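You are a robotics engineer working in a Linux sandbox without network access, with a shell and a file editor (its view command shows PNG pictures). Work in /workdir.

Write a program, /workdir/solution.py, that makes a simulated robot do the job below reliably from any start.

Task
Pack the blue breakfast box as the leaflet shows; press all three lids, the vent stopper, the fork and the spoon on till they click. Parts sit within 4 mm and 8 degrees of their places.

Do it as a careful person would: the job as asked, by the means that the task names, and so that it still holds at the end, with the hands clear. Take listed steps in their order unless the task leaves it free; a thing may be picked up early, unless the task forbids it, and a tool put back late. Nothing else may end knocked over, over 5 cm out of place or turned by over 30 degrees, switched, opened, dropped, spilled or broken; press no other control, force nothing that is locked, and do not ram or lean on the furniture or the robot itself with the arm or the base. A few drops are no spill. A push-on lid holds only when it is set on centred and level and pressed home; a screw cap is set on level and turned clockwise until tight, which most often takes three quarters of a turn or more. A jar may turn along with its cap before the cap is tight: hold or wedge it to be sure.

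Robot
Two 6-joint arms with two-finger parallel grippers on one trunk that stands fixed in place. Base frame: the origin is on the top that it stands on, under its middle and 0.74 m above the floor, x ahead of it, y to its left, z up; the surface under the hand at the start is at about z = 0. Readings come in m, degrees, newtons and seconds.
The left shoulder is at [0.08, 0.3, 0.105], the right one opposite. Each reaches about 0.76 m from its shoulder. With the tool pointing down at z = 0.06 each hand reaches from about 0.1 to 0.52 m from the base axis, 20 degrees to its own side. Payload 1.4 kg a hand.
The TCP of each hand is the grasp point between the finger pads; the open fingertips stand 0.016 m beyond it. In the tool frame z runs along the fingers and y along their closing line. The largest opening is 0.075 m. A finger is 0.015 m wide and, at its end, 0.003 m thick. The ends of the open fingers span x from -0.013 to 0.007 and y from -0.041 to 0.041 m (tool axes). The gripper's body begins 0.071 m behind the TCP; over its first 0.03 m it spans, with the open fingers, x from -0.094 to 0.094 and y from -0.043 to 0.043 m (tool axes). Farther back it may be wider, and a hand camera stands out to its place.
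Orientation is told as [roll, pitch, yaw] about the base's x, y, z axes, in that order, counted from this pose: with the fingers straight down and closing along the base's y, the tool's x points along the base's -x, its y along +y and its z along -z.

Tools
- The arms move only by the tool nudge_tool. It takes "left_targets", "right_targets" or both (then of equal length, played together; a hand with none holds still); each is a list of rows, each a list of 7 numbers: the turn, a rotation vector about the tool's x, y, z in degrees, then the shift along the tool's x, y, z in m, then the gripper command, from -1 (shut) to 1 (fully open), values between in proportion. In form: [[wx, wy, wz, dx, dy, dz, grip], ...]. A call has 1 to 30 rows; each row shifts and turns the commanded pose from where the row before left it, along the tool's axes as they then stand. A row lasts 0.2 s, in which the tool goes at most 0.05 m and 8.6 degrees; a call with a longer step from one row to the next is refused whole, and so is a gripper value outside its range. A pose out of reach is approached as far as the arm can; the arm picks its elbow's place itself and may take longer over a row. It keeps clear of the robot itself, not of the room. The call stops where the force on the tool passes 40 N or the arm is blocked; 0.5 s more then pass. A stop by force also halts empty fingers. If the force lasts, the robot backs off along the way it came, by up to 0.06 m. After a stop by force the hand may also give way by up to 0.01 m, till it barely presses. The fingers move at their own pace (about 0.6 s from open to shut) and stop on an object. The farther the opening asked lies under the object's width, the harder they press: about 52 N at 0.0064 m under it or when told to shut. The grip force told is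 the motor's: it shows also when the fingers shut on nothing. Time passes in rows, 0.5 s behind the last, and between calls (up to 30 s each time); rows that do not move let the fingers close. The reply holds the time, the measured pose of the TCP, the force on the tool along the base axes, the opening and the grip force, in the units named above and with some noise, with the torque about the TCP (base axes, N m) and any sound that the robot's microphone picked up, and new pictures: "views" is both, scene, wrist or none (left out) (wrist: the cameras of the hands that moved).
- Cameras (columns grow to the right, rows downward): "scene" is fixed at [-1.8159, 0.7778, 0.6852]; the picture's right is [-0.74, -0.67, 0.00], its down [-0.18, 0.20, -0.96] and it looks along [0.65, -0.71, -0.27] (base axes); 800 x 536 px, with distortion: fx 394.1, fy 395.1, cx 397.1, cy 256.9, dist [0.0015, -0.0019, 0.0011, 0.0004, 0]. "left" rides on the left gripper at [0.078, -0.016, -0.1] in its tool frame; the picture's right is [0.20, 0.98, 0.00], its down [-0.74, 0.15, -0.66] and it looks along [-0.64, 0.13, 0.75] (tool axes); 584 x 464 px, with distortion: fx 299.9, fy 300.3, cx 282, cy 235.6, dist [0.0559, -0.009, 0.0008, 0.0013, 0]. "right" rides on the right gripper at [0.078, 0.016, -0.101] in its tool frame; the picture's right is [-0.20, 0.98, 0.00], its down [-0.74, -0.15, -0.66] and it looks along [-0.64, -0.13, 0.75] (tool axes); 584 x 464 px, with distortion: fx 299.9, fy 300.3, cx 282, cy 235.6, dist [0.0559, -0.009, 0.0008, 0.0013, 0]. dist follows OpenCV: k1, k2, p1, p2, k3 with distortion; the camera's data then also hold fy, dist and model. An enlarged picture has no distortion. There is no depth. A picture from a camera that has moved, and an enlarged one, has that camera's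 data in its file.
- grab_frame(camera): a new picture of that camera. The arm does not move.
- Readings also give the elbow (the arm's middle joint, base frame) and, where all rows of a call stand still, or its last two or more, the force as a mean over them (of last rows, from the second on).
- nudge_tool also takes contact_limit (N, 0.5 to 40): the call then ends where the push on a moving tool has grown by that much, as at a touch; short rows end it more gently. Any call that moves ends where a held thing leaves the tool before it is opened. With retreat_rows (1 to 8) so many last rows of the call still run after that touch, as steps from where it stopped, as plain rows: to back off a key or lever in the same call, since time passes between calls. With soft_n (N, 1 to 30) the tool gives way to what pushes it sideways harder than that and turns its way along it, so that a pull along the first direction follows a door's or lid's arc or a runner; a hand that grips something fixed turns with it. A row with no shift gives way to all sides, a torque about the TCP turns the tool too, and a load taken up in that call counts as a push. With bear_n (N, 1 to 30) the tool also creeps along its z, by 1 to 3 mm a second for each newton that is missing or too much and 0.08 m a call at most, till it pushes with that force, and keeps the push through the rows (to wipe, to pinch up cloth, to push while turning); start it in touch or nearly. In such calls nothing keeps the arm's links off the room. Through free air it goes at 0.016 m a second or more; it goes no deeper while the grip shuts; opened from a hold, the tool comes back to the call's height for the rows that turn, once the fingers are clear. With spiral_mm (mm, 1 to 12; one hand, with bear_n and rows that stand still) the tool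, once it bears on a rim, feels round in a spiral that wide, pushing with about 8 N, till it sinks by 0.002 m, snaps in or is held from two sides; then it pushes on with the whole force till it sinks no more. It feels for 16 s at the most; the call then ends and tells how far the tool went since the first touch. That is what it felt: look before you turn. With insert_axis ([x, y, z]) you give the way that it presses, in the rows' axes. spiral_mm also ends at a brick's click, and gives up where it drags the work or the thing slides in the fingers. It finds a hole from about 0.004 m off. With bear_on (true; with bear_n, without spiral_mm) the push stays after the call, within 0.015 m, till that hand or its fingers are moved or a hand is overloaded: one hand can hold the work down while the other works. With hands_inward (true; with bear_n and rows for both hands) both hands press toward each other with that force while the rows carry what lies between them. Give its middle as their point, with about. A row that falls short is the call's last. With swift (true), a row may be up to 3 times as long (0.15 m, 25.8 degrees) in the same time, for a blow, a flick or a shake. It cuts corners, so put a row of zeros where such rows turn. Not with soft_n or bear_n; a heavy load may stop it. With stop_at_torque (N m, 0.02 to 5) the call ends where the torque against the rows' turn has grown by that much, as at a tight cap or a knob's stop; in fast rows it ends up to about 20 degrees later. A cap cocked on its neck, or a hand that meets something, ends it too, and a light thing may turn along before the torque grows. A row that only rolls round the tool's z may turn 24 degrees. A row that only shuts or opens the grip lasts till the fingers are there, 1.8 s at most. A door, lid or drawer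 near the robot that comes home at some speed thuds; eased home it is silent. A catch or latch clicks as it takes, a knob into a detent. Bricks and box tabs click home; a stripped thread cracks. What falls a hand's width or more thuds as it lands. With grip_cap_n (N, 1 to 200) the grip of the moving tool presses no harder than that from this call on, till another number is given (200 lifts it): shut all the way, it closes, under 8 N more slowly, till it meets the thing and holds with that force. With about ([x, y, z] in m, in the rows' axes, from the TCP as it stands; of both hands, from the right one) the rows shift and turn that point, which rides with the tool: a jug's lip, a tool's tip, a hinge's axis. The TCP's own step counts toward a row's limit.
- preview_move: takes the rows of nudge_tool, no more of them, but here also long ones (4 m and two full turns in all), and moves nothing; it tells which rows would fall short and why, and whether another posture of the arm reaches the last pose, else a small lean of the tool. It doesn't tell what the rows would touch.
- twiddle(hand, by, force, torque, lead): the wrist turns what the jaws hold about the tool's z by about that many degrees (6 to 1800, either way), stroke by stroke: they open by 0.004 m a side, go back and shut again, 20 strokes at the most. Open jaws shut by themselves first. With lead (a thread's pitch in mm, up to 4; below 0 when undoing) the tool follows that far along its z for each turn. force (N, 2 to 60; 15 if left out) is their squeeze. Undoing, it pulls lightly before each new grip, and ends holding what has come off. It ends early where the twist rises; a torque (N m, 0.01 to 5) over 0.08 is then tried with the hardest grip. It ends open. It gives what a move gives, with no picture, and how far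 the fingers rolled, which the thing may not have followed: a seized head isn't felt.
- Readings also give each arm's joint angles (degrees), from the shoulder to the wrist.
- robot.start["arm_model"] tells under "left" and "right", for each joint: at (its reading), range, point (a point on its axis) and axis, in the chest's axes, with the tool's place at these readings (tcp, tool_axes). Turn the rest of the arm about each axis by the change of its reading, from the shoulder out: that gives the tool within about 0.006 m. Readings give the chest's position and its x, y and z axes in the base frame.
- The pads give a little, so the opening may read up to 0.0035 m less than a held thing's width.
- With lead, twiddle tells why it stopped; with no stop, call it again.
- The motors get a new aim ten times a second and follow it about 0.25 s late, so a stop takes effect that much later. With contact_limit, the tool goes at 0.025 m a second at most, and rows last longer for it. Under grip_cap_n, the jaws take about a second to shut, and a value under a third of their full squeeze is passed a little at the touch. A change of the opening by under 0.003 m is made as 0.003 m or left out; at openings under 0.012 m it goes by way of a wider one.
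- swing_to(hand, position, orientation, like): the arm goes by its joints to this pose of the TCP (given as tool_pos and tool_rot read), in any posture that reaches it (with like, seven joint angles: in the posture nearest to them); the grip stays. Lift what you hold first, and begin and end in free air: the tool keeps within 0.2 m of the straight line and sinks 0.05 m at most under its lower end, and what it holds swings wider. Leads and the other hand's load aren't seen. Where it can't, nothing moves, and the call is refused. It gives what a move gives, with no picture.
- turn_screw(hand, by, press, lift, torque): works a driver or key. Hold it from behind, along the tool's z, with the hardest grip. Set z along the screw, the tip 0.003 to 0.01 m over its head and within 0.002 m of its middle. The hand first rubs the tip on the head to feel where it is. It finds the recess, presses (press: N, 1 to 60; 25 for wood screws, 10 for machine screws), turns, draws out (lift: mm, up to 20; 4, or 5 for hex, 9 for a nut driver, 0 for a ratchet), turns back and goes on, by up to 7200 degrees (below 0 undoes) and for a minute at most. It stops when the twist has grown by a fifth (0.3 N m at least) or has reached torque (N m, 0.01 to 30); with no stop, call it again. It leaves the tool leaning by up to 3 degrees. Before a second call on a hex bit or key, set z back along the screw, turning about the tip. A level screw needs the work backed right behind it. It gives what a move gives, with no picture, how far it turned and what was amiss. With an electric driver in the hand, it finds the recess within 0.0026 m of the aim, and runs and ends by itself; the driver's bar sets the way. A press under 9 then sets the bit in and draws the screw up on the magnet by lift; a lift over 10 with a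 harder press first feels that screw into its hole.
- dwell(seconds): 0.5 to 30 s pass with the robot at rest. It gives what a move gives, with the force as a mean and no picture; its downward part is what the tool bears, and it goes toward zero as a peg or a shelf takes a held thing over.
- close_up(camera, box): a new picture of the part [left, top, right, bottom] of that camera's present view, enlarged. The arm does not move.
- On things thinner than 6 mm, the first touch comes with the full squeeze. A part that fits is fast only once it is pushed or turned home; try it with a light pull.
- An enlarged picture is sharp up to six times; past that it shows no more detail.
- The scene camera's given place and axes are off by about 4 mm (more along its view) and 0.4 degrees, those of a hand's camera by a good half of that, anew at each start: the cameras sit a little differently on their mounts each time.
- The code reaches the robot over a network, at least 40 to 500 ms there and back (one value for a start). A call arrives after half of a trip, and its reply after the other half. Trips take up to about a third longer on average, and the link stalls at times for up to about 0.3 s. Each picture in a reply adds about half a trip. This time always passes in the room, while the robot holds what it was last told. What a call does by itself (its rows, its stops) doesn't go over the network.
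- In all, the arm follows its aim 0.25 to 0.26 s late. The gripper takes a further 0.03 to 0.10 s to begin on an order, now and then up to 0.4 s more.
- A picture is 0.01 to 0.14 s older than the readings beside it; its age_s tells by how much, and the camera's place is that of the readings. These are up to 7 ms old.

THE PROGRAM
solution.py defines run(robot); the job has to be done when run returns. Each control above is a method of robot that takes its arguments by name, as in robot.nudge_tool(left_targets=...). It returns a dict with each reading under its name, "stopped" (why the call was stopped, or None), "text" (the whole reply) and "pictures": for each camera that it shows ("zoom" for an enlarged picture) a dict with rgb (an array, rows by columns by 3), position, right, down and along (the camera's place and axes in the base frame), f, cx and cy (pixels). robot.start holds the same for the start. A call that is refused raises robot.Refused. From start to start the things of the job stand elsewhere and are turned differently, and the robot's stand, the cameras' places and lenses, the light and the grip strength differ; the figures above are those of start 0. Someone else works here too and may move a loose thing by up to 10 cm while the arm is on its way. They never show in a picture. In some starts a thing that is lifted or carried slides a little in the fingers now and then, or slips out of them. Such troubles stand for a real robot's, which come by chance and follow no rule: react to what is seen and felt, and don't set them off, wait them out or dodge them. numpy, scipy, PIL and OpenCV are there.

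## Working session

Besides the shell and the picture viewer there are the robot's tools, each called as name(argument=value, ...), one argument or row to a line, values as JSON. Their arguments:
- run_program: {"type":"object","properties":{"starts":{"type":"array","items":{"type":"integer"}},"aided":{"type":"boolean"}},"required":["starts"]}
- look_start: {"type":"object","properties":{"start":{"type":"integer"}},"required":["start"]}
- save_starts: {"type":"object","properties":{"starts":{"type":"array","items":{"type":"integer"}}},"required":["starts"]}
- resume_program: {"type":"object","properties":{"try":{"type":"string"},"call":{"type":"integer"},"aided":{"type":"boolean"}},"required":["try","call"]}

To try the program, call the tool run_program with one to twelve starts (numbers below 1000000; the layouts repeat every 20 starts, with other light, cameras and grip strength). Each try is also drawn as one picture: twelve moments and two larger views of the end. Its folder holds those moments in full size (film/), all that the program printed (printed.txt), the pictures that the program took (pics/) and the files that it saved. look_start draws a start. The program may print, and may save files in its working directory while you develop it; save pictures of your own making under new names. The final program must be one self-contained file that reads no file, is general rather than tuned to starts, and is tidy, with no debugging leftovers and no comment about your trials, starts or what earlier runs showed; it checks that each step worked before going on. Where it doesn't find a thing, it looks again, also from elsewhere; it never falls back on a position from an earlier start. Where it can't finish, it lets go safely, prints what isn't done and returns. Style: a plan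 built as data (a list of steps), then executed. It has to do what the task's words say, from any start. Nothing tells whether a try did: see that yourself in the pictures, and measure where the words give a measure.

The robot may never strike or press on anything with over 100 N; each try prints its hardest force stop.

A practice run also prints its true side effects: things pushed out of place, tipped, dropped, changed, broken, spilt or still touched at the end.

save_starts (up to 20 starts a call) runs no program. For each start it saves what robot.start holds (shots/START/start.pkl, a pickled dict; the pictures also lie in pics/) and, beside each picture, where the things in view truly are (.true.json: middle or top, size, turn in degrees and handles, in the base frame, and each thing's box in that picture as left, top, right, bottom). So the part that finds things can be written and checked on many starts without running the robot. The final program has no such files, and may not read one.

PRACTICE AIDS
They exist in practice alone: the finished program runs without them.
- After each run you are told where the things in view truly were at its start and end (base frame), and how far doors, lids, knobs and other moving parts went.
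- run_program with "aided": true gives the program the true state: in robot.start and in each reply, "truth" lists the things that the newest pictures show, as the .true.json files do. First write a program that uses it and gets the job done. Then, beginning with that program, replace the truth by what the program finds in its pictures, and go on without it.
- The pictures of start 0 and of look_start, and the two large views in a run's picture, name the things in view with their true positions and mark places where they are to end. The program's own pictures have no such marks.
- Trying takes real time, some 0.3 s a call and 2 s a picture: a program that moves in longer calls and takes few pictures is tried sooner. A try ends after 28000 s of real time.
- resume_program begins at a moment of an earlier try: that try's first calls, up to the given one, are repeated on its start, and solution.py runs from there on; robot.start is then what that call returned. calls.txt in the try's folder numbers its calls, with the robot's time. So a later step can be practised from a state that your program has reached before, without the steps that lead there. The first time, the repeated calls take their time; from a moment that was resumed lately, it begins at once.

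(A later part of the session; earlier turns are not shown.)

```bash
cd /workdir; cat src/e_view.py src/f_calib.py
```

```text
# ------------------------------------------------------------------ pictures

class View:
    """An undistorted picture from a hand camera."""

    def __init__(self, model, q, opening, picture):
        self.model, self.q, self.opening = model, q, opening
        self.rgb = cv2.GaussianBlur(picture['rgb'], (0, 0), 0.6)
        self.f, self.centre = picture['f'], np.array([picture['cx'], picture['cy']])
        self.size = np.array(self.rgb.shape[1::-1])
        self.masks, self.load = {}, []
        self.place(model.tool(self.q) @ model.mount)

    def place(self, camera):
        self.camera, self.eye = camera, camera[:3, 3]
        self.tool = camera @ inverse(self.model.mount)

    def pixels(self, points):
        local = (points - self.eye) @ self.camera[:3, :3]
        return local[..., :2] / np.maximum(local[..., 2:], 1e-3) * self.f + self.centre

    def rays(self, pixels):
        """The ways to these pixels, in the camera's axes."""
        return np.c_[(pixels - self.centre) / self.f, np.ones(len(pixels))]

    def sample(self, image, points):
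        """An image's values at a table of points."""
        return cv2.remap(image, self.pixels(points).astype(np.float32), None, cv2.INTER_LINEAR,
                         borderMode=cv2.BORDER_REPLICATE)

    def shows(self, points, screens, margin=1.5 * MM):
        """Which points are in the picture and clear of the screens, given as (shape, pose)."""
        pixels = self.pixels(points)
        shown = ((pixels > 4) & (pixels < self.size - 5)).all(1)
        for shape, T in screens:
            local = inverse(T)
            shown[shown] = ~shape.hides(apply(local, self.eye)[0], apply(local, points[shown]), margin)
        return shown

    def hand(self):
        return hand_shapes(self.tool, self.opening) + self.load

    def mask(self, colour):
        """How much each pixel looks like the colour, from 0 to 1."""
        if colour not in self.masks:
            self.masks[colour] = (255 * likeness(self.rgb, self.model.wood, colour)).astype(np.uint8)
        return self.masks[colour].astype(np.float32) / 255


@dataclass
class Guess:
    """A shape's pose, with its doubt about and along the axes of a frame."""
    shape: Shape
    colour: str
    pose: np.ndarray
    doubt: np.ndarray
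    frame: np.ndarray = None
    seen: float = 0.0
    match: float = 0.0
    covariance: np.ndarray = None

    @property
    def middle(self):
        return apply(self.pose, self.shape.middle)[0]

    def covers(self, point):
        return self.shape.distance(apply(inverse(self.pose), point))[0] < 10 * MM


def doubt(lean, yaw, side, height):
    """A doubt from its values in degrees and mm."""
    return np.array([lean * DEG, lean * DEG, yaw * DEG, side * MM, side * MM, height * MM])


def trace(view, guess, screens, reach):
    """Looks for the guess's edges within reach.

    Gives the edge points on the shape, the planes through the eye on which they
    were found, the weight and precision of each, and whether its colour is right.
    """
    shape, T = guess.shape, guess.pose
    index, outward, outer = shape.edges(apply(inverse(T), view.eye)[0], 5 / view.f)
    coarse = reach > 3 * MM
    keep = view.shows(apply(T, shape.points[index]), screens) & (outer | (not coarse))
    if keep.sum() < 3:
        return None
    index, outward, outer = index[keep], outward[keep] @ T[:3, :3].T, outer[keep]
    points, along = apply(T, shape.points[index]), shape.tangents[index] @ T[:3, :3].T
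    ray = points - view.eye
    pixel = norm(ray) / view.f
    span = np.maximum(reach, 4.5 * pixel)
    steps = np.linspace(-1, 1, 29)
    lines = points[:, None] + (span[:, None] * steps)[..., None] * outward[:, None]
    colours = sum(view.sample(view.rgb, lines + side * along[:, None]).astype(np.float32)
                  for side in (-0.7 * MM, 0, 0.7 * MM)) / 3
    like = view.sample(view.mask(guess.colour), lines)
    change = gaussian_filter1d(colours, 1.4, axis=1, order=1) / (colours.mean((1, 2), keepdims=True) + 30)
    if guess.colour not in GREYS:
        change[outer] -= 0.8 * change[outer].mean(2, keepdims=True)
    edge = norm(change)
    drop = np.maximum(-gaussian_filter1d(like, 2.0, axis=1, order=1) * 5, 0)
    signal = drop if coarse else edge
    score = signal if coarse else signal * np.where(outer[:, None], 20 + 40 * drop, 20 - 15 * drop)
    peak = (signal >= np.roll(signal, 1, 1)) & (signal > np.roll(signal, -1, 1)) & (np.abs(steps) < 0.9)
    best = (peak * score * np.exp(-1.5 * steps ** 2)).argmax(1).clip(1, len(steps) - 2)
    before, top, after = (signal[np.arange(len(best)), best + i] for i in (-1, 0, 1))
    offset = steps[best] + (after - before) / np.maximum(2 * top - before - after, 1e-6) / 28
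    planes = unit(outward - (offset.clip(-1, 1) * span / (ray * ray).sum(1))[:, None] * ray)
    lengths = shape.lengths[index] * norm(np.cross(along, unit(ray)))
    found = ramp(score[np.arange(len(best)), best], 0.1, 0.5) * peak.any(1)
    precision = np.hypot(0.3 * reach, 0.6 * pixel)
    right = np.where(outer, like[:, 6:12].max(1), np.nan)
    return shape.points[index], planes @ view.camera[:3, :3], lengths, found, precision, right


def fit(views, guesses, screens=(), reach=10 * MM, loose=(), hand=True):
    """Moves the guesses, and the loose views, until the edges lie on those seen.

    Each has seven unknowns: its turn, its shift and how much larger its outline looks than it is.
    """
    frames = [shift(*g.middle) if g.frame is None else g.frame for g in guesses]
    frames += [frames[0]] * len(loose)
    doubts = np.c_[[g.doubt for g in guesses] + [doubt(0.6, 0.6, 6, 4)] * len(loose), [0.25 * MM] * len(frames)].ravel()
    homes = [g.pose for g in guesses] + [v.camera for v in loose]
    errors = np.zeros((len(frames), 7))
    reaches = [r for r in reach * 0.6 ** np.arange(9) if r > 1.2 * MM] + [1.2 * MM, 1 * MM]
    for reach in reaches:
        traces = []
        for view, (i, guess) in product(views, enumerate(guesses)):
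            others = [(g.shape, g.pose) for g in guesses if g is not guess] + (view.hand() if hand else [])
            traces.append((view, i, trace(view, guess, others + list(screens), reach)))
        for _ in range(3):
            normal, pull = np.diag(doubts ** -2), -errors.ravel() / doubts ** 2
            tally = np.zeros((len(guesses), 4))
            for view, i, (local, planes, lengths, found, precision, right) in (t for t in traces if t[2]):
                points, planes, outer = apply(guesses[i].pose, local), planes @ view.camera[:3, :3].T, np.isfinite(right)
                miss = (planes * (points - view.eye)).sum(1) + outer * errors[i, 6]
                slope = np.zeros((len(points), len(frames), 7))
                slope[:, i, 6] = outer
                for k, sign in [(i, 1)] + [(len(guesses) + n, -1) for n, v in enumerate(loose) if v is view]:
                    axes, origin = frames[k][:3, :3], frames[k][:3, 3] + frames[k][:3, :3] @ errors[k, 3:6]
                    slope[:, k, :6] = sign * np.c_[np.cross(points - origin, planes) @ axes, planes @ axes]
                slope = slope.reshape(len(points), -1)
                weight = found * lengths / (8 * MM) / (precision ** 2 + miss ** 2)
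                normal += slope.T @ (weight[:, None] * slope)
                pull -= slope.T @ (weight * miss)
                tally[i] += [lengths.sum(), lengths @ (found * (np.abs(miss) < 2 * precision)), lengths @ outer, np.nansum(lengths * right)]
            for k, step in enumerate(np.linalg.solve(normal, pull).reshape(-1, 7)):
                errors[k] = np.r_[rotvec(turn(step[:3]) @ turn(errors[k, :3])), errors[k, 3:] + step[3:]]
                moved = frames[k] @ untwist(errors[k, :6]) @ inverse(frames[k]) @ homes[k]
                if k < len(guesses):
                    guesses[k].pose = moved
                else:
                    loose[k - len(guesses)].place(moved)
    for i, (guess, (seen, found, outer, right)) in enumerate(zip(guesses, tally)):
        guess.seen, guess.match = seen, found / (seen + 1e-9) * (right + 1e-9) / (outer + 1e-9)
        guess.covariance = np.linalg.inv(normal)[7 * i:7 * i + 6, 7 * i:7 * i + 6]


# --------------------------------------------------------------- calibration

def grain(view):
    """Features of the wood: their places on the table, their rays and their descriptors."""
    size, step = 720, 1 * MM
    corner = view.eye[:2] + 0.12 * view.camera[:2, 2] - size * step / 2
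    to_rays = inverse(view.camera)[:3] @ [[step, 0, corner[0]], [0, step, corner[1]], [0, 0, 0], [0, 0, 1]]
    to_pixels = np.array([[view.f, 0, view.centre[0]], [0, view.f, view.centre[1]], [0, 0, 1]]) @ to_rays
    wood = cv2.erode(is_wood(cv2.GaussianBlur(view.rgb, (0, 0), 2)).astype(np.float32), np.ones((5, 5)))
    grey, wood = (cv2.warpPerspective(image, to_pixels, (size, size), flags=cv2.INTER_CUBIC | cv2.WARP_INVERSE_MAP)
                  for image in (np.log(view.rgb.sum(2, dtype=np.float32) + 10), wood))
    rows, columns = np.ogrid[:size, :size]
    wood = ((wood > 0.9) & (to_rays[2, 0] * columns + to_rays[2, 1] * rows + to_rays[2, 2] > 0.05)).astype(np.float32)
    grey -= cv2.GaussianBlur(grey * wood, (0, 0), 8) / (cv2.GaussianBlur(wood, (0, 0), 8) + 1e-4)
    keys, descriptors = cv2.SIFT_create(1200, contrastThreshold=0.01, edgeThreshold=14).detectAndCompute(
        np.clip(128 + 700 * grey * wood, 0, 255).astype(np.uint8), cv2.erode(wood, np.ones((7, 7))).astype(np.uint8))
    spots = np.array([k.pt for k in keys]).reshape(-1, 2)
    rays = np.c_[spots, np.ones(len(spots))] @ to_rays.T
    return spots * step + corner, rays / rays[:, 2:], descriptors


def common_grain(views):
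    """Spots of the table seen twice: the numbers of the two views and the two rays."""
    features, matcher, pairs = [grain(view) for view in views], cv2.BFMatcher(), []
    for (i, first), (j, second) in combinations(enumerate(features), 2):
        near = cdist(first[0], second[0]) < 0.08
        if near.sum() < 100:
            continue
        best = matcher.knnMatch(first[2], second[2], k=2, mask=near.astype(np.uint8))
        both = np.array([(m[0].queryIdx, m[0].trainIdx) for m in best
                         if len(m) == 2 and m[0].distance < 0.8 * m[1].distance])
        if len(both) >= 16:
            agree = cv2.findHomography(first[0][both[:, 0]], second[0][both[:, 1]], cv2.RANSAC, 1.2 * MM)[1]
            both = both[agree.ravel() > 0]
        if len(both) >= 16:
            pairs += [(i, j, first[1][a], second[1][b]) for a, b in both[::1 + len(both) // 40]]
    return [np.array(column) for column in zip(*pairs)]


def mount_by_fingers(views):
    """The mount's error as the open fingertips show it, and the root of its weight."""
    view = copy(views[0])
    view.rgb, view.masks = np.mean([v.rgb for v in views], axis=0).astype(np.uint8), {}
    tips = Guess(FINGERTIPS, 'dark', view.tool, Model.DOUBT[12:18], view.camera)
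    fit([view], [tips], reach=7 * MM, hand=False)
    mount = inverse(tips.pose) @ view.camera
    weight = np.linalg.inv(tips.covariance) - np.diag(tips.doubt ** -2 * 0.999)
    return twist(inverse(view.model.told_mount) @ mount), np.linalg.cholesky(weight).T * (tips.match > 0.3)


def calibrate(sets):
    """Fits each arm's model to its set of views, so that all agree on the table's grain."""
    views, models = sum(sets, []), [own[0].model for own in sets]
    for model, own in zip(models, sets):
        colours = np.vstack([v.rgb[::4, ::4].reshape(-1, 3) for v in own])
        model.wood = np.median(colours[is_wood(colours)], axis=0)
    fingers = [mount_by_fingers(own) for own in sets]
    first, second, first_rays, second_rays = common_grain(views) or [np.zeros(0, int)] * 2 + [np.zeros((0, 3))] * 2
    count = len(models) * len(Model.USUAL)

    def cameras(x):
        for model, errors in zip(models, x[:count].reshape(len(models), -1)):
            model.set(Model.USUAL + Model.DOUBT * errors)
        T = np.concatenate([m.tool(np.array([v.q for v in own])) @ m.mount for m, own in zip(models, sets)])
        own = x[count:].reshape(-1, 6) * doubt(0.08, 0.1, 0.4, 0.4)
        T[:, :3, :3] = Rotation.from_rotvec(own[:, :3]).as_matrix() @ T[:, :3, :3]
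        T[:, :3, 3] += own[:, 3:]
        return T

    def misses(x):
        T = cameras(x)
        ways = np.einsum('nij,nj->ni', T[first, :3, :3], first_rays)
        spots = T[first, :3, 3] - ways * T[first, 2, 3:] / ways[:, 2:]
        seen = np.einsum('nji,nj->ni', T[second, :3, :3], spots - T[second, :3, 3])
        miss = (seen / seen[:, 2:] - second_rays)[:, :2].ravel() / 0.0015
        mounts = [root @ (m.errors[12:18] - mount) for m, (mount, root) in zip(models, fingers)]
        return np.concatenate([miss / (1 + miss ** 2 / 4) ** 0.33, x, *mounts])

    x = least_squares(misses, np.zeros(count + 6 * len(views)), max_nfev=30, ftol=1e-4).x
    for view, camera in zip(views, cameras(x)):
        view.place(camera)
    return np.bincount(np.r_[first, second], minlength=len(views))
```

```bash
cd /workdir; cat src/g_world.py
```

```text
# ------------------------------------------------------------- finding things

CELL = 3 * MM
CORNER, CELLS = np.array([-0.09, -0.75]), (270, 500)
FLOORS = np.array([0, 10, 18]) * MM


@dataclass(eq=False)
class Thing:
    name: str
    kind: Kind
    colour: str
    pose: np.ndarray = None
    parent: 'Thing' = None
    seat: np.ndarray = None
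    lost: bool = False
    doubtful: bool = True

    @property
    def root(self):
        return self.parent.root if self.parent else self

    @property
    def base(self):
        """The large thing that this is, or that it sits in."""
        return self if self.kind.shape.radius > 0.1 else self.parent.base

    @property
    def middle(self):
        return apply(self.pose, self.kind.shape.middle)[0]


def plan_map(views, colour, z, screens=()):
    """How well the views agree that the colour is at height z, for each cell of the table."""
    total, weights = np.zeros((2, *CELLS[::-1]), np.float32)
    rows, columns = np.ogrid[:CELLS[1], :CELLS[0]]
    for view in views:
        to_rays = inverse(view.camera)[:3] @ [[CELL, 0, CORNER[0]], [0, CELL, CORNER[1]], [0, 0, z], [0, 0, 1]]
        to_pixels = np.array([[view.f, 0, view.centre[0]], [0, view.f, view.centre[1]], [0, 0, 1]]) @ to_rays
        free = np.ones(view.size[::-1], np.float32)
        for shape, T in view.hand() + list(screens):
            for solid in shape.solids:
                cv2.fillConvexPoly(free, cv2.convexHull(view.pixels(apply(T, solid)).astype(np.int32)), 0)
        like, free = (cv2.warpPerspective(image, to_pixels, CELLS, flags=cv2.INTER_LINEAR | cv2.WARP_INVERSE_MAP)
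                      for image in (cv2.blur(view.mask(colour), (3, 3)), cv2.erode(free, np.ones((7, 7)))))
        depth = to_rays[2, 0] * columns + to_rays[2, 1] * rows + to_rays[2, 2]
        away = np.hypot(columns * CELL + CORNER[0] - view.eye[0], rows * CELL + CORNER[1] - view.eye[1])
        weight = free * (depth > 0.02) / (1 + (away / 0.3) ** 4)
        total += like * weight
        weights += weight
    return total / (weights + 0.05)


def footprint(shape, T, corner=CORNER, cells=CELLS):
    """The cells that a shape covers."""
    image = np.zeros(cells[::-1], np.float32)
    for solid in [shape.corners] if shape is BOX else shape.solids:
        outline = np.round((apply(T, solid)[:, :2] - corner) / CELL * 16).astype(np.int32)
        cv2.fillConvexPoly(image, cv2.convexHull(outline), 1, shift=4)
    return image


def headroom(relief, points):
    """For each set of points, its least height over the relief."""
    cells = ((points[..., :2] - CORNER) / CELL).astype(int).clip(0, np.array(CELLS) - 1)
    return (points[..., 2] - relief[cells[..., 1], cells[..., 0]]).min(-1)


def seeds(votes, shape, rest, period, count):
    """The poses at which the shape's footprint fits the votes best."""
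    size = int(shape.radius / CELL) + 7
    yaws = np.linspace(-period / 2, period / 2, int(period * shape.radius / (8 * MM)) + 1, endpoint=False)
    best, best_yaw = np.zeros((2, *votes.shape), np.float32)
    for yaw in yaws:
        inside = footprint(shape, spin(2, yaw) @ rest, -size * CELL, (2 * size + 1,) * 2)
        around = cv2.dilate(inside, np.ones((9, 9))) - cv2.dilate(inside, np.ones((3, 3)))
        score = cv2.filter2D(votes, -1, inside / inside.sum() - 0.7 * around / around.sum(), borderType=cv2.BORDER_CONSTANT)
        best_yaw[score > best] = yaw
        best = np.maximum(best, score)
    found, top = [], best.max()
    while len(found) < count and best.max() > max(0.15, top / 2):
        row, column = np.unravel_index(best.argmax(), best.shape)
        found.append(shift(*CORNER + CELL * np.array([column, row])) @ spin(2, best_yaw[row, column]) @ rest)
        cv2.circle(best, (int(column), int(row)), max(size // 2, 8), 0, -1)
    return found


def nearest(views, point, count=5):
    """The views that show the point from closest by."""
    shown = [v for v in views if v.shows(point[None], [(PALM, v.tool)])[0] and norm(v.eye - point) < 0.55]
    return sorted(shown, key=lambda v: norm(v.eye - point) / v.f)[:count]


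def contrast(views, marks, T, screens):
    """How much the pairs of marks differ in lightness."""
    total = 0
    for view, pairs in product(views, marks):
        points = apply(T, pairs)
        shown = view.shows(points.reshape(-1, 3), view.hand() + screens, -0.5 * MM).reshape(-1, 2).all(1)
        light = np.log(view.sample(view.rgb, points).sum(2, dtype=float) + 30)
        total += abs(shown @ (light[:, 0] - light[:, 1])) * view.f / norm(view.eye - points[0, 0])
    return total


def merit(guess, demand=0.7):
    """A match counts for less where little of the shape was seen."""
    return guess.match * guess.seen / (guess.seen + demand * guess.shape.radius)


class World:
    """The things on the table and where they are thought to be."""

    def __init__(self, things):
        self.things = {name: Thing(name, KINDS[kind], colour) for name, kind, colour in things}
        self.fixtures = []
        self.table = np.ones(CELLS[::-1], np.float32)

    def __getitem__(self, name):
        return self.things[name]

    def shapes(self, *without):
        return self.fixtures + [(t.kind.shape, t.pose) for t in self.things.values() if t.pose is not None and t not in without]

    def family(self, thing):
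        """The thing and all that is packed together with it."""
        return [other for other in self.things.values() if other.root is thing.root]

    def move(self, thing, T):
        """Gives a thing a new pose and carries its family along."""
        for other in self.family(thing):
            if other is not thing:
                other.pose = T @ inverse(thing.pose) @ other.pose
        thing.pose = T

    def over_box(self, thing):
        return (np.abs(apply(inverse(self['box'].pose), thing.middle)[0]) < [0.11, 0.08, 0.15]).all()

    def tint(self, thing):
        """The colour to look for; the box's light takes the yellow out of toast."""
        return 'warm' if thing.colour == 'toast' and self.over_box(thing) else thing.colour

    def screens(self, *without):
        return [(shape, T) for shape, T in self.shapes(*without) if shape not in (BOARD, FOOT, HOLDER, RAIL)]

    def boards(self):
        return sum((footprint(*item) for item in self.shapes() if item[0] is BOARD), np.zeros_like(self.table)) > 0

    def survey(self, views):
        """Maps the table and looks for all things that have not been found."""
        self.bare = cv2.morphologyEx((plan_map(views, 'wood', 0) > 0.7).astype(np.uint8), cv2.MORPH_OPEN, np.ones((9, 9)))
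        self.table = cv2.fillConvexPoly(np.zeros_like(self.table), cv2.convexHull(cv2.findNonZero(self.bare)), 1)
        self.table = cv2.erode(self.table, np.ones((11, 11)))
        for large, small in ((1, 0.25), (0.25, 0.1), (0.1, 0.04), (0.04, 0)):
            self.search([t for t in self.things.values() if t.pose is None and large > t.kind.shape.radius > small], views)
        for thing in self.things.values():
            thing.lost = thing.pose is None and thing.kind.shape not in (BOARD, LEAFLET)
            self.fixtures += [(shape, thing.pose @ T) for shape, T in thing.kind.stands if not thing.lost]

    def search(self, things, views, refuted=()):
        """Looks all over the views, except at the refuted points, for the things; gives those that were found."""
        lost = [other for thing in things for other in self.family(thing)]
        tried = {key: [g for g in self.candidates(thing, views, lost)
                       if merit(g, 4) > 0.2 and all(norm(g.middle - point) > 15 * MM for point in refuted)]
                 for key, thing in {(t.kind, t.colour): t for t in things}.items()}
        found = []
        for colour in sorted({t.colour for t in things}):
            rivals = [t for t in things if t.colour == colour]
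            choices = [{t: g for t, g in zip(rivals, guesses) if g} for guesses in product(*(tried[t.kind, colour] + [None] for t in rivals))]
            choices = [c for c in choices if not any(a.covers(b.middle) or b.covers(a.middle) for a, b in combinations(c.values(), 2))]
            for thing, guess in max(choices, key=lambda c: sum(merit(g, 4) for g in c.values())).items():
                self.move(thing, self.way_round(thing, guess.pose, views))
                found.append(thing)
        for thing in found:
            guess = self.measure(thing, views, thing.pose, 3 * MM, self.family(thing))
            guess = guess if thing.parent else self.settle(thing, views, guess)
            self.move(thing, guess.pose)
            thing.doubtful = bool(thing.kind.grips[UPRIGHT]) and (guess.match < thing.kind.sure or lean_of(thing.pose) > 30 * DEG)
            note('search', thing.name, thing.pose[:3, 3] * 1000, lean_of(thing.pose) / DEG, guess)
        return found

    def way_round(self, thing, T, views):
        """T or T half a turn round, whichever the thing's marks speak for."""
        ways = [T, T @ spin(2, HALF)] if thing.kind.marks else [T]
        if len(self.family(thing)) > 1:
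            return max(ways, key=lambda T: T[:3, 0] @ thing.pose[:3, 0])
        near = nearest(views, apply(T, thing.kind.shape.middle)[0], 8)
        return max(ways, key=lambda T: contrast(near, thing.kind.marks, T, []))

    def candidates(self, thing, views, lost):
        kind = thing.kind
        floor = thing.pose[2, 3] if thing.parent else kind.floor * MM
        prints = [(shape, T) for shape, T in self.shapes(*lost) if shape is LEAFLET]
        votes = plan_map(views, 'ridge' if kind.reach < 5 else thing.colour, floor + kind.level * MM, prints) * self.table
        if kind.stands and not thing.lost:
            votes *= self.boards()
        for other in self.things.values():
            if other not in lost and other.pose is not None and other.kind.shape is not BOARD:
                if other.colour == thing.colour or other.kind.shape is LEAFLET:
                    votes *= 1 - cv2.dilate(footprint(other.kind.shape, other.pose), np.ones((5, 5)))
        return [self.measure(thing, views, shift(z=floor) @ T, kind.reach * MM, lost)
                for T in seeds(votes, kind.shape, np.eye(4), HALF if kind.marks else kind.period, 6)]

    def measure(self, thing, views, T, reach, without):
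        """Fits a thing to the views, beginning at the pose T."""
        kind = thing.kind
        guess = Guess(kind.shape, thing.colour, T, doubt(kind.lean, 10, 20, 1 + min(kind.lean * 2, 5)))
        near = views if kind.shape.radius > 0.2 else nearest(views, apply(T, kind.shape.middle)[0])
        fit(near, [guess], self.screens(*without), reach)
        return guess

    def orient(self, thing, views):
        """Fits a thing to close views in each way that it may lie; gives the best fit."""
        kind = thing.kind
        starts = [thing.pose] + [shift(*thing.middle) @ spin(2, yaw) @ pose(rest[:3, :3]) @ shift(*-kind.shape.middle)
                                 for rest in kind.rests for yaw in np.arange(0, kind.period_at(rest) or 0.1, 45 * DEG)]
        guesses = [self.measure(thing, views, T, kind.reach * MM, [thing]) for T in starts[:1 if kind.period else None]]
        guesses = [max(same, key=merit) for rest in range(len(kind.rests))
                   if (same := [g for g in guesses if kind.rest_of(g.pose) == rest])]
        guesses = [self.settle(thing, views, self.measure(thing, views, g.pose, 3 * MM, [thing])) for g in guesses]
        note('orient', thing.name, *[w for g in guesses for w in (lean_of(g.pose) / DEG, g)])
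        return max(guesses, key=merit)

    def settle(self, thing, views, guess):
        """The guess laid flat on the nearest floor, if that fits the views about as well."""
        kind, shape = thing.kind, thing.kind.shape
        rest = kind.rests[kind.rest_of(guess.pose)]
        axis = 0 if abs(rest[2, 2]) > 0.5 else 2
        T = spin(2, yaw_of(guess.pose[:, axis:]) - yaw_of(rest[:, axis:])) @ rest
        offset = guess.middle - apply(T, shape.middle)[0]
        offset[2] = FLOORS[np.abs(FLOORS - offset[2]).argmin()]
        flat = Guess(shape, thing.colour, shift(*offset) @ T, doubt(0.05, 5, 5, 0.3))
        fit(nearest(views, thing.middle), [flat], self.screens(thing), 3 * MM)
        return flat if flat.match > guess.match - 0.04 and shape.radius < 0.2 else guess

    def relief(self, thing):
        """The height of what stands on each cell of the table, but for the thing."""
        return np.max([footprint(shape, T) * apply(T, shape.corners)[:, 2].max() for shape, T in self.shapes(thing)], axis=0)

    def spots(self, thing, rest):
        """Poses in which a thing could be laid on a free, flat piece of the table or a board."""
        shape, size = thing.kind.shape, int(thing.kind.shape.radius / CELL) + 8
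        boards = self.boards()
        free = sum(footprint(*item) for item in self.shapes(thing) if item[0] is not BOARD) == 0
        found = []
        for T in spin(2, np.arange(0, thing.kind.period_at(rest) or 0.1, 30 * DEG)) @ rest:
            room = cv2.dilate(footprint(shape, T, -size * CELL, (2 * size + 1,) * 2), np.ones((9, 9))).astype(np.uint8)
            for floor, cells in zip(FLOORS, (~boards & (self.bare > 0), boards)):
                fits = cv2.erode((cells & free).astype(np.uint8), room)[::8, ::8]
                found += [shift(*CORNER + 8 * CELL * cell, floor) @ T for cell in np.argwhere(fits.T)]
        return np.array(found).reshape(-1, 4, 4)
```

```bash
cd /workdir; cat src/h_arm.py src/i_holds.py
```

```text
# -------------------------------------------------------------------- moving

OPEN = 0.075
FINGER_SKIN = FINGERS[0].skin(3 * MM)
BODY_SKIN = np.vstack([PALM.skin(15 * MM), BRACKET.skin(15 * MM)])
LINK_SKIN = LINK.skin(30 * MM)
CARRY = np.radians([-18, 100, 84])
MIRROR = {'left': np.ones(6), 'right': np.array([-1, 1, 1, 1, -1, -1])}


def gaps(points, shapes, limit, table=True):
    """For each set of points, its least distance from the table and the shapes, up to a limit."""
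    least = np.minimum(points[..., 2] + (not table), limit)
    low, high = points.min((0, 1)) - limit, points.max((0, 1)) + limit
    for shape, T in shapes:
        corners = apply(T, shape.corners)
        if (corners.min(0) < high).all() and (corners.max(0) > low).all():
            local = apply(inverse(T), points)
            near = ((local > shape.low - limit) & (local < shape.high + limit)).all(-1)
            least[near] = np.minimum(least[near], shape.distance(local[near]))
    return least.min(1)


class Arm:
    """One arm. Poses are true poses of the tool, as the calibrated model gives them."""

    def __init__(self, robot, hand):
        self.robot, self.hand = robot, hand
        self.model = Model(robot.start, hand)
        self.reply = robot.start
        self.aim, self.opening = read_pose(robot.start, hand), OPEN
        self.held, self.in_hand, self.gripped, self.snapped = None, None, 0.0, False
        picture = robot.start['pictures'][hand]
        self.size, self.f = np.array(picture['rgb'].shape[1::-1]), picture['f']

    def reading(self, name):
        return self.reply[f'{self.hand}_{name}']

    @property
    def q(self):
        return self.model.chain.solve(read_pose(self.reply, self.hand))

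    @property
    def tool(self):
        return self.model.tool(self.q)

    @cached_property
    def stances(self):
        """Many postures with the hand over the table, and the camera's pose in each."""
        low, high = np.radians([(-100, -60, 45, 120, -70, -110), (70, 50, 150, 200, 70, 110)])
        q = np.random.default_rng(0).uniform(low, high, (300000, 6)) * MIRROR[self.hand]
        q[:, 3] -= q[:, 1] + q[:, 2]
        wrists = self.model.chain.frames(q)[3][:, :3, 3] - self.model.chain.base
        q = q[(self.margin(q) > 4 * DEG) & (wrists[:, 0] * np.cos(q[:, 0]) + wrists[:, 1] * np.sin(q[:, 0]) > 0.08)]
        tools = self.model.tool(q)
        high = tools[:, 2, 3] > 0.09
        return q[high], tools[high] @ self.model.mount

    def links(self, q):
        """The poses of the pieces that make up the arm from the shoulder to the wrist."""
        shoulder, elbow, end = (self.model.foot @ T for T in self.model.chain.frames(q)[:3])
        return [shoulder @ shift(z=0.15), elbow, elbow @ shift(z=0.14), end @ shift(z=-0.02)]

    def shapes(self, q=None):
        """The shapes of the arm and its load, now or in the posture q."""
        q = self.q if q is None else q
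        tool = self.model.tool(q)
        load = [(self.held.kind.shape, tool @ self.in_hand)] if self.held else []
        return hand_shapes(tool, self.reading('width')) + [(BRACKET, tool)] + [(LINK, T) for T in self.links(q)] + load

    def skin(self, q, opening, load=()):
        """Points on the arm, and on its load, for each posture."""
        tool, finger = self.model.tool(q), FINGER_SKIN + np.multiply.outer(opening, [[0, 0.5, 0]])
        hand = [apply(tool, points) for points in (finger, finger * [1, -1, 1], BODY_SKIN, *load)]
        return np.concatenate(hand + [apply(T, LINK_SKIN) for T in self.links(q)], axis=1)

    def margin(self, q):
        """How far the joints are from their limits, and the elbow from straight."""
        low, high = self.model.chain.limits.T
        straight = q[..., 2] - self.model.chain.crank - 20 * DEG
        return np.nan_to_num(np.minimum(np.minimum(q - low, high - q).min(-1), straight), nan=-1)

    def grips(self, kind, width):
        """Whether the fingers press on something about as wide as this."""
        narrower = width - self.reading('width')
        return self.reading('gripper_force') > 0.8 and -4 * MM < narrower < min((kind.give + 4) * MM, 0.7 * width)

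    def send(self, path, touching=False, **options):
        """Leads the tool through read poses; gives why it was stopped, if it was.

        In free air the steps count from where the tool is, which makes up for its sag;
        in touch they count from where it was last aimed.
        """
        rows, last = [], self.aim if touching else read_pose(self.reply, self.hand)
        for T in path:
            whole = twist(inverse(last) @ T)
            count = int(max(norm(whole[:3]) / (8 * DEG), norm(whole[3:]) / 0.045)) + 1
            for i in range(count):
                step = twist(inverse(untwist(whole * i / count)) @ untwist(whole * (i + 1) / count))
                rows.append([*np.degrees(step[:3]).tolist(), *step[3:].tolist(), 2 * min(self.opening / OPEN, 1) - 1])
            last = T
        for i in range(0, len(rows), 30):
            self.reply = self.robot.nudge_tool(**{self.hand + '_targets': rows[i:i + 30]}, **options)
            self.snapped |= any(word in str(self.reply.get('heard')) for word in ('snap', 'click'))
            self.aim = read_pose(self.reply, self.hand) if self.reply['stopped'] else last
            if self.held:
                self.held.pose = self.tool @ self.in_hand
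                if 'left the tool' in str(self.reply['stopped']) or not self.grips(self.held.kind, self.gripped):
                    self.held.lost, self.held = True, None
                    raise Setback('the hand is empty')
            if self.reply['stopped']:
                return self.reply['stopped']

    def follow(self, joints, **options):
        if (self.margin(joints) < -15 * DEG).any():
            raise Setback('a pose is out of reach')
        return self.send(self.model.chain.forward(joints), **options)

    def grip(self, opening, **options):
        self.opening = opening
        return self.send([self.aim], touching=True, **options)

    def height_over(self, T):
        return self.tool[2, 3] - T[2, 3]

    def plumb(self, T, step=5 * MM, **options):
        """Moves the tool onto the vertical through T, and then along it to T."""
        height = self.height_over(T)
        heights = np.linspace(height, 0, int(abs(height) / step) + 2)[1:]
        return self.follow(self.model.joints(np.array([shift(z=z) @ T for z in heights])), **options)

    def above(self, T, height):
        """The pose T lifted by this height, or as far as the joints let it."""
        poses = np.array([shift(z=z) @ T for z in np.arange(height, -5 * MM, -5 * MM).clip(0)])
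        return poses[np.argmax(np.r_[self.margin(self.model.joints(poses[:-1])) > 0, True])]

    def rise(self, height):
        self.plumb(self.above(self.tool, max(height, 1 * MM)), 12 * MM)

    def lower(self, T, *pauses):
        """Lowers the tool gently onto T, setting it in line at each pause; gives how far above T it ends.

        Friction can stop the arm too, so a stop counts only if a short push gets no further.
        """
        for pause in [p for p in pauses if p < self.height_over(T) - 1 * MM] + [0]:
            goal = shift(z=pause) @ T
            while self.plumb(goal, contact_limit=15) and self.height_over(goal) > 2 * MM:
                before = self.height_over(goal)
                self.plumb(shift(z=max(before - 6 * MM, 0)) @ goal)
                if before - self.height_over(goal) < 2.5 * MM or self.height_over(goal) < 2 * MM:
                    break
            if self.height_over(goal) > 3 * MM:
                self.ease()
                break
        return self.height_over(T)

    def press(self):
        """Pushes the load straight down, harder and harder, until it snaps in."""
        q, chain, aim = self.q, self.model.chain, self.aim
        wind_up = chain.wind_up(q, self.in_hand[:3, 3])
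        for force in range(10, 71, 5):
            if self.snapped or self.send([chain.forward(q + force * wind_up)] * 2, touching=True):
                break
            note('press', force, twist(inverse(chain.forward(q)) @ chain.forward(self.q)))
            if self.reading('ft_force')[2] > 36:
                break
        self.ease()

    def ease(self):
        """Takes the push off."""
        self.send([read_pose(self.reply, self.hand)] * 2, touching=True)

    def roomiest(self, T, width, shapes):
        """The opening at which the fingers, with the tool at T, are farthest from both a part and the shapes."""
        plays = np.arange(1.5, 7, 0.5) * MM
        fingers = np.array([FINGER_SKIN + [0, width / 2 + play, 0] for play in plays])
        room = gaps(apply(T, np.concatenate([fingers, fingers * [1, -1, 1]], axis=1)), shapes, 8 * MM, table=False)
        return max(width + 2 * plays[np.minimum(room, plays).argmax()], 12.5 * MM)

    def lifted(self, q, share):
        """The posture q with the hand drawn up and in."""
        return np.r_[q[0], q[1:4] + share * (CARRY - q[1:4]), q[4:]]

    def route(self, goal, shapes):
        """A way through joint space that keeps clear of the shapes, lifted as far as that takes."""
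        load = [apply(self.in_hand, self.held.kind.shape.skin(10 * MM))] if self.held else []
        start, pace, routes = self.q, 0.05 if self.held else 0.09, []
        for lift in (0, 0.1, 0.2, 0.35, 0.6, 1):
            corners = [start, self.lifted(start, lift), self.lifted(goal, lift), goal]
            path = np.vstack([np.linspace(a, b, int(np.abs(b - a).max() / pace) + 2)[1:]
                              for a, b in zip(corners, corners[1:]) if (a != b).any()])
            room = gaps(self.skin(np.vstack([start, path]), max(self.opening, self.reading('width')), load), shapes, 30 * MM)
            steps = np.arange(len(room))
            wanted = np.minimum(np.minimum(room[0] + 4 * MM * steps, room[-1] + 4 * MM * steps[::-1]), 28 * MM)
            routes.append(((room - wanted).min() + 3 * MM, path))
            if routes[-1][0] > 0:
                return path
        return max(routes, key=lambda route: route[0])[1]

    def allows(self, T):
        """Whether the robot, which keeps a wide berth of itself, lets the tool come down on T."""
        joints = self.model.joints(np.array([self.above(T, HOVER), self.above(T, HOVER / 2), shift(z=-4 * MM) @ T]))
        poses = self.model.chain.forward(np.vstack([np.linspace(self.q, self.lifted(joints[0], 0.5), 6), joints]))
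        rows = [[*np.degrees(step[:3]).tolist(), *step[3:].tolist(), 1] for step in map(twist, inverse(poses[:-1]) @ poses[1:])]
        try:
            short = re.search(r'short: row ([\d, ]+)', self.robot.preview_move(**{self.hand + '_targets': rows})['text'])
        except self.robot.Refused:
            return True
        note('allows', self.hand, T[:3, 3] * 1000, short and short.string[:150])
        return not short or int(short[1].split(',')[-1]) < len(rows) - 2

    def look(self, points=None):
        """A picture, enlarged to the points if there are any."""
        low, high = np.zeros(2), self.size
        if points is not None:
            local = apply(inverse(self.tool @ self.model.mount), points)
            pixels = local[:, :2] / local[:, 2:].clip(1e-3) * self.f + self.size / 2
            half = self.size * np.clip((np.ptp(pixels, axis=0) / self.size).max() / 2 + 0.06, 0.15, 0.5)
            middle = np.clip((pixels.min(0) + pixels.max(0)) / 2, half, self.size - half)
            low, high = middle - half, middle + half
        picture = self.robot.close_up(camera=self.hand, box=np.r_[low, high].astype(int).tolist())['pictures']['zoom']
        return View(self.model, self.q, self.reading('width'), picture)


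# ---------------------------------------------------------- choosing a hold

PITCHES = np.radians([0, -10, 10, -20, 20, -30, 30, -40, 40, -45, 45, -50, 50])
ROUND = np.arange(24) * 15 * DEG
HOVER, PLAY = 60 * MM, 3 * MM
RELAY = 1.5
OUTLINE = np.vstack([PALM.skin(40 * MM), BRACKET.corners[:8]])


@dataclass
class Carry:
    """How an arm takes a part somewhere: the part's pose before, the tool's pose on the part, and the part's pose after."""
    cost: float
    arm: Arm
    start: np.ndarray
    hold: np.ndarray
    width: float
    seat: np.ndarray
    relay: bool


@cache
def holds(kind, tipped):
    """The poses of the tool on a part, with the width and the cost of each."""
    found = []
    for rest, grips in list(zip(kind.rests, kind.grips.values()))[:None if tipped else 1]:
        for (rank, (tip, line, width)), flip, pitch, roll in product(enumerate(grips), (0, HALF), PITCHES, np.radians(kind.rolls)):
            low_corner = shift(np.clip(pitch / (20 * DEG), -1, 1) * 4 * MM, 0, -16 * MM)
            tips = shift(*np.array(tip) * MM) @ shift(z=-abs(np.sin(roll)) * width * MM / 2) @ spin(2, line * DEG + flip)
            found.append((inverse(rest) @ tips @ DOWN @ spin(0, roll) @ spin(1, pitch) @ low_corner,
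                          width * MM, 0.1 * (rank > 0) + abs(roll) / (4 * DEG)))
    return [np.array(column) for column in zip(*found)]


def alike(kind, T):
    """The poses that are as good as T."""
    return T @ spin(2, np.arange(0, WHOLE - 0.01, kind.period) if kind.period else ROUND)


def berth(arm, tools):
    """How far the palm is from the nearer shoulder, and from the pole."""
    palm = (inverse(arm.model.foot) @ tools)[..., :3, :] @ [-0.023, 0, -0.068, 1]
    aside = norm(np.abs(palm[..., :2]) - np.abs(arm.model.chain.base[:2]))
    return np.hypot(aside, (palm[..., 2] - 0.075).clip(0)), norm(palm[..., :2])


def reach_cost(arm, tools, rise):
    """The cost of coming down on each tool pose from rise above; inf where the joints can't."""
    cost = np.full(tools.shape[:-2], np.inf)
    steep = (tools[..., 2, 2] < -0.57) & (np.abs(tools[..., 2, 1]) < 0.45)
    tools = tools[steep]
    low, high, hover = (arm.margin(arm.model.joints(shift(z=z) @ tools)) for z in (0, rise, HOVER))
    margin, (shoulder, pole) = np.minimum(low, high), berth(arm, tools)
    awkward = ((np.arccos(np.clip(-tools[:, 2, 2], -1, 1)) / (25 * DEG)) ** 2 + 0.6 * ramp(tools[:, 2, 0], 0, -0.5)
               + 2 * ramp(margin, 12 * DEG, 0) ** 2 + (hover < 3 * DEG)
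               + 3 * ramp(shoulder, 0.18, 0.135) ** 2 + 2 * ramp(pole, 0.16, 0.13))
    cost[steep] = np.where((margin > 3 * DEG) & (shoulder > 0.12), awkward, np.inf)
    return cost


def strain(arm, tools, openings, rise, shapes):
    """The cost of reaching each tool pose, and of the little room that the hand has there."""
    flat, openings = tools.reshape(-1, 4, 4), np.broadcast_to(openings, tools.shape[:-2]).ravel()
    _, first, back = np.unique(flat.reshape(-1, 16).round(4) + 0.0, axis=0, return_index=True, return_inverse=True)
    cost = reach_cost(arm, flat[first], rise)
    able = np.flatnonzero(np.isfinite(cost))
    for some in np.array_split(able, len(able) // 40 + 1) if len(able) else ():
        room = gaps(arm.skin(arm.model.joints(flat[first[some]]), openings[first[some]]), shapes, 8 * MM)
        cost[some] += np.where(room > 0, 3 * ramp(room, 4 * MM, 0) ** 2 + 0.4 * ramp(room, 8 * MM, 4 * MM), np.inf)
    return cost[back].reshape(tools.shape[:-2])


@dataclass
class Site:
    """A place of a part, given by its alike poses, and the cost of each hold there: by arm, pose and hold."""
    ways: np.ndarray
    costs: np.ndarray

    @property
    def least(self):
        return self.costs.min(1)


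class Planner:
    """Finds the best next carry of a part: to one of its goals, or else to a spot on the way there.

    A spot serves to change the arm or the hold, or to stand up a part that lies on its side.
    """

    def __init__(self, world, arms, thing, goals, rise):
        self.world, self.arms, self.thing = world, arms, thing
        self.tipped = thing.kind.rest_of(thing.pose) > 0
        self.holds, self.widths, self.ranks = holds(thing.kind, self.tipped)
        self.holder = next((arm for arm in arms if arm.held), None)
        if self.holder:
            self.holds = np.vstack([self.holds, [inverse(self.holder.in_hand)]])
            self.widths, self.ranks = np.r_[self.widths, self.holder.gripped], np.r_[self.ranks, 0]
        self.start = self.in_hand() if self.holder else self.at_rest()
        self.goal = self.site(goals, (1 - thing.kind.give / 4) * MM, rise, world.shapes(thing))
        self.goal.costs[:, (goals[:, None] @ self.holds)[..., 2, 0] < -0.55] = np.inf

    def site(self, ways, play, rise, shapes):
        tools = ways[:, None] @ self.holds
        return Site(ways, np.array([strain(arm, tools, self.widths + 2 * play, rise, shapes) + self.ranks for arm in self.arms]))

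    def in_hand(self):
        costs = np.full((len(self.arms), 1, len(self.holds)), np.inf)
        costs[self.arms.index(self.holder), 0, -1] = 0
        return Site(self.thing.pose[None], costs)

    def at_rest(self):
        thing, world = self.thing, self.world
        site = self.site(alike(thing.kind, thing.pose), *((MM, HOVER) if thing.parent else (PLAY, HOVER / 2)), world.shapes())
        jaws = np.array([(x, y, z) for x in (-5 * MM, 5 * MM) for y in np.linspace(-0.5, 0.5, 25) for z in (0, 15 * MM)])
        jaws = apply(site.ways[:, None] @ self.holds, jaws * np.array([(1, width, 1) for width in self.widths])[:, None])
        caught = gaps(np.concatenate(jaws), world.screens(thing, thing.parent), 1 * MM, table=False) < 0
        site.costs[:, caught.reshape(jaws.shape[:2])] = np.inf
        return site

    def avoid(self, carry):
        """Makes picks like that of a failed carry cost more."""
        apart = inverse(carry.start @ carry.hold) @ self.start.ways[:, None] @ self.holds
        angles = np.arccos(np.clip((np.trace(apart, axis1=2, axis2=3) - 2) / 2, -1, 1))
        self.start.costs[self.arms.index(carry.arm)] += 2.5 * ramp(angles, 90 * DEG, 0) * (norm(apart[..., :3, 3]) < 0.05)

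    def spread(self, first, spots):
        """The cost of getting to each spot, by way of others, from a site; both are given by the costs of their holds."""
        held = first
        for _ in range(1 + 2 * self.tipped):
            there = (spots + held).min((1, 2)) + RELAY
            held = np.minimum(first, (spots + there[:, None, None]).min(0))
        return there

    def spots(self):
        """The most promising sites for setting the part down."""
        thing, kind, relief = self.thing, self.thing.kind, self.world.relief(self.thing)
        poses, rough = [], []
        for rest in range(len(kind.rests) if self.tipped and not kind.period else 1):
            free = self.world.spots(thing, kind.rests[rest])
            free = free[np.argsort(norm(free[:, :2, 3] - self.goal.ways[0, :2, 3]))[:600 + 1200 * self.tipped]]
            poses.append(free[np.random.default_rng(0).permutation(len(free))[:150]])
            tools = np.array([alike(kind, T)[::1 if kind.period else 2] for T in poses[-1]])[:, :, None] @ self.holds
            tools[tools[..., 2, 2] < 0] *= (headroom(relief, apply(tools[tools[..., 2, 2] < 0], OUTLINE)) > 2 * MM)[:, None, None]
            rough.append(np.stack([reach_cost(arm, tools, HOVER).min(1) + self.ranks for arm in self.arms], axis=1))
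        through = sum(self.spread(end.least, np.vstack(rough)) for end in (self.start, self.goal))
        chosen = [some[i] for some, costs in zip(poses, np.split(through, np.cumsum([len(p) for p in poses])))
                  for i in np.argsort(costs)[:6] if np.isfinite(costs[i])]
        return [self.site(alike(kind, T), PLAY, HOVER, self.world.shapes(thing)) for T in chosen]

    def choose(self, allows, direct=True):
        """The best carry whose two ends the robot allows, if there is one."""
        ends, spots = [self.goal] * direct, None
        while True:
            detour = (self.start.least + self.goal.least).min() - self.start.least.min() - self.goal.least.min()
            if spots is None and not (direct and detour < 2 * RELAY) and not self.thing.parent and self.thing.kind.stable:
                spots = self.spots()
                ends += spots
            if not ends:
                return None
            onward = np.r_[[0] * direct, self.spread(self.goal.least, np.array([s.least for s in spots])) if spots else []]
            totals = np.array([self.start.least + end.least + cost for end, cost in zip(ends, onward)])
            if not np.isfinite(totals.min()):
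                return None
            end, arm, hold = np.unravel_index(totals.argmin(), totals.shape)
            poses = []
            for site in (self.start, ends[end]):
                way = site.costs[arm, :, hold].argmin()
                tool = site.ways[way] @ self.holds[hold]
                if not (site is self.start and self.holder or allows(self.arms[arm], tool)):
                    site.costs[arm][np.abs(site.ways[:, None] @ self.holds - tool).max((2, 3)) < 0.1] = np.inf
                    break
                poses.append(site.ways[way])
            else:
                return Carry(totals.min(), self.arms[arm], poses[0], self.holds[hold], self.widths[hold], poses[1], ends[end] is not self.goal)
```

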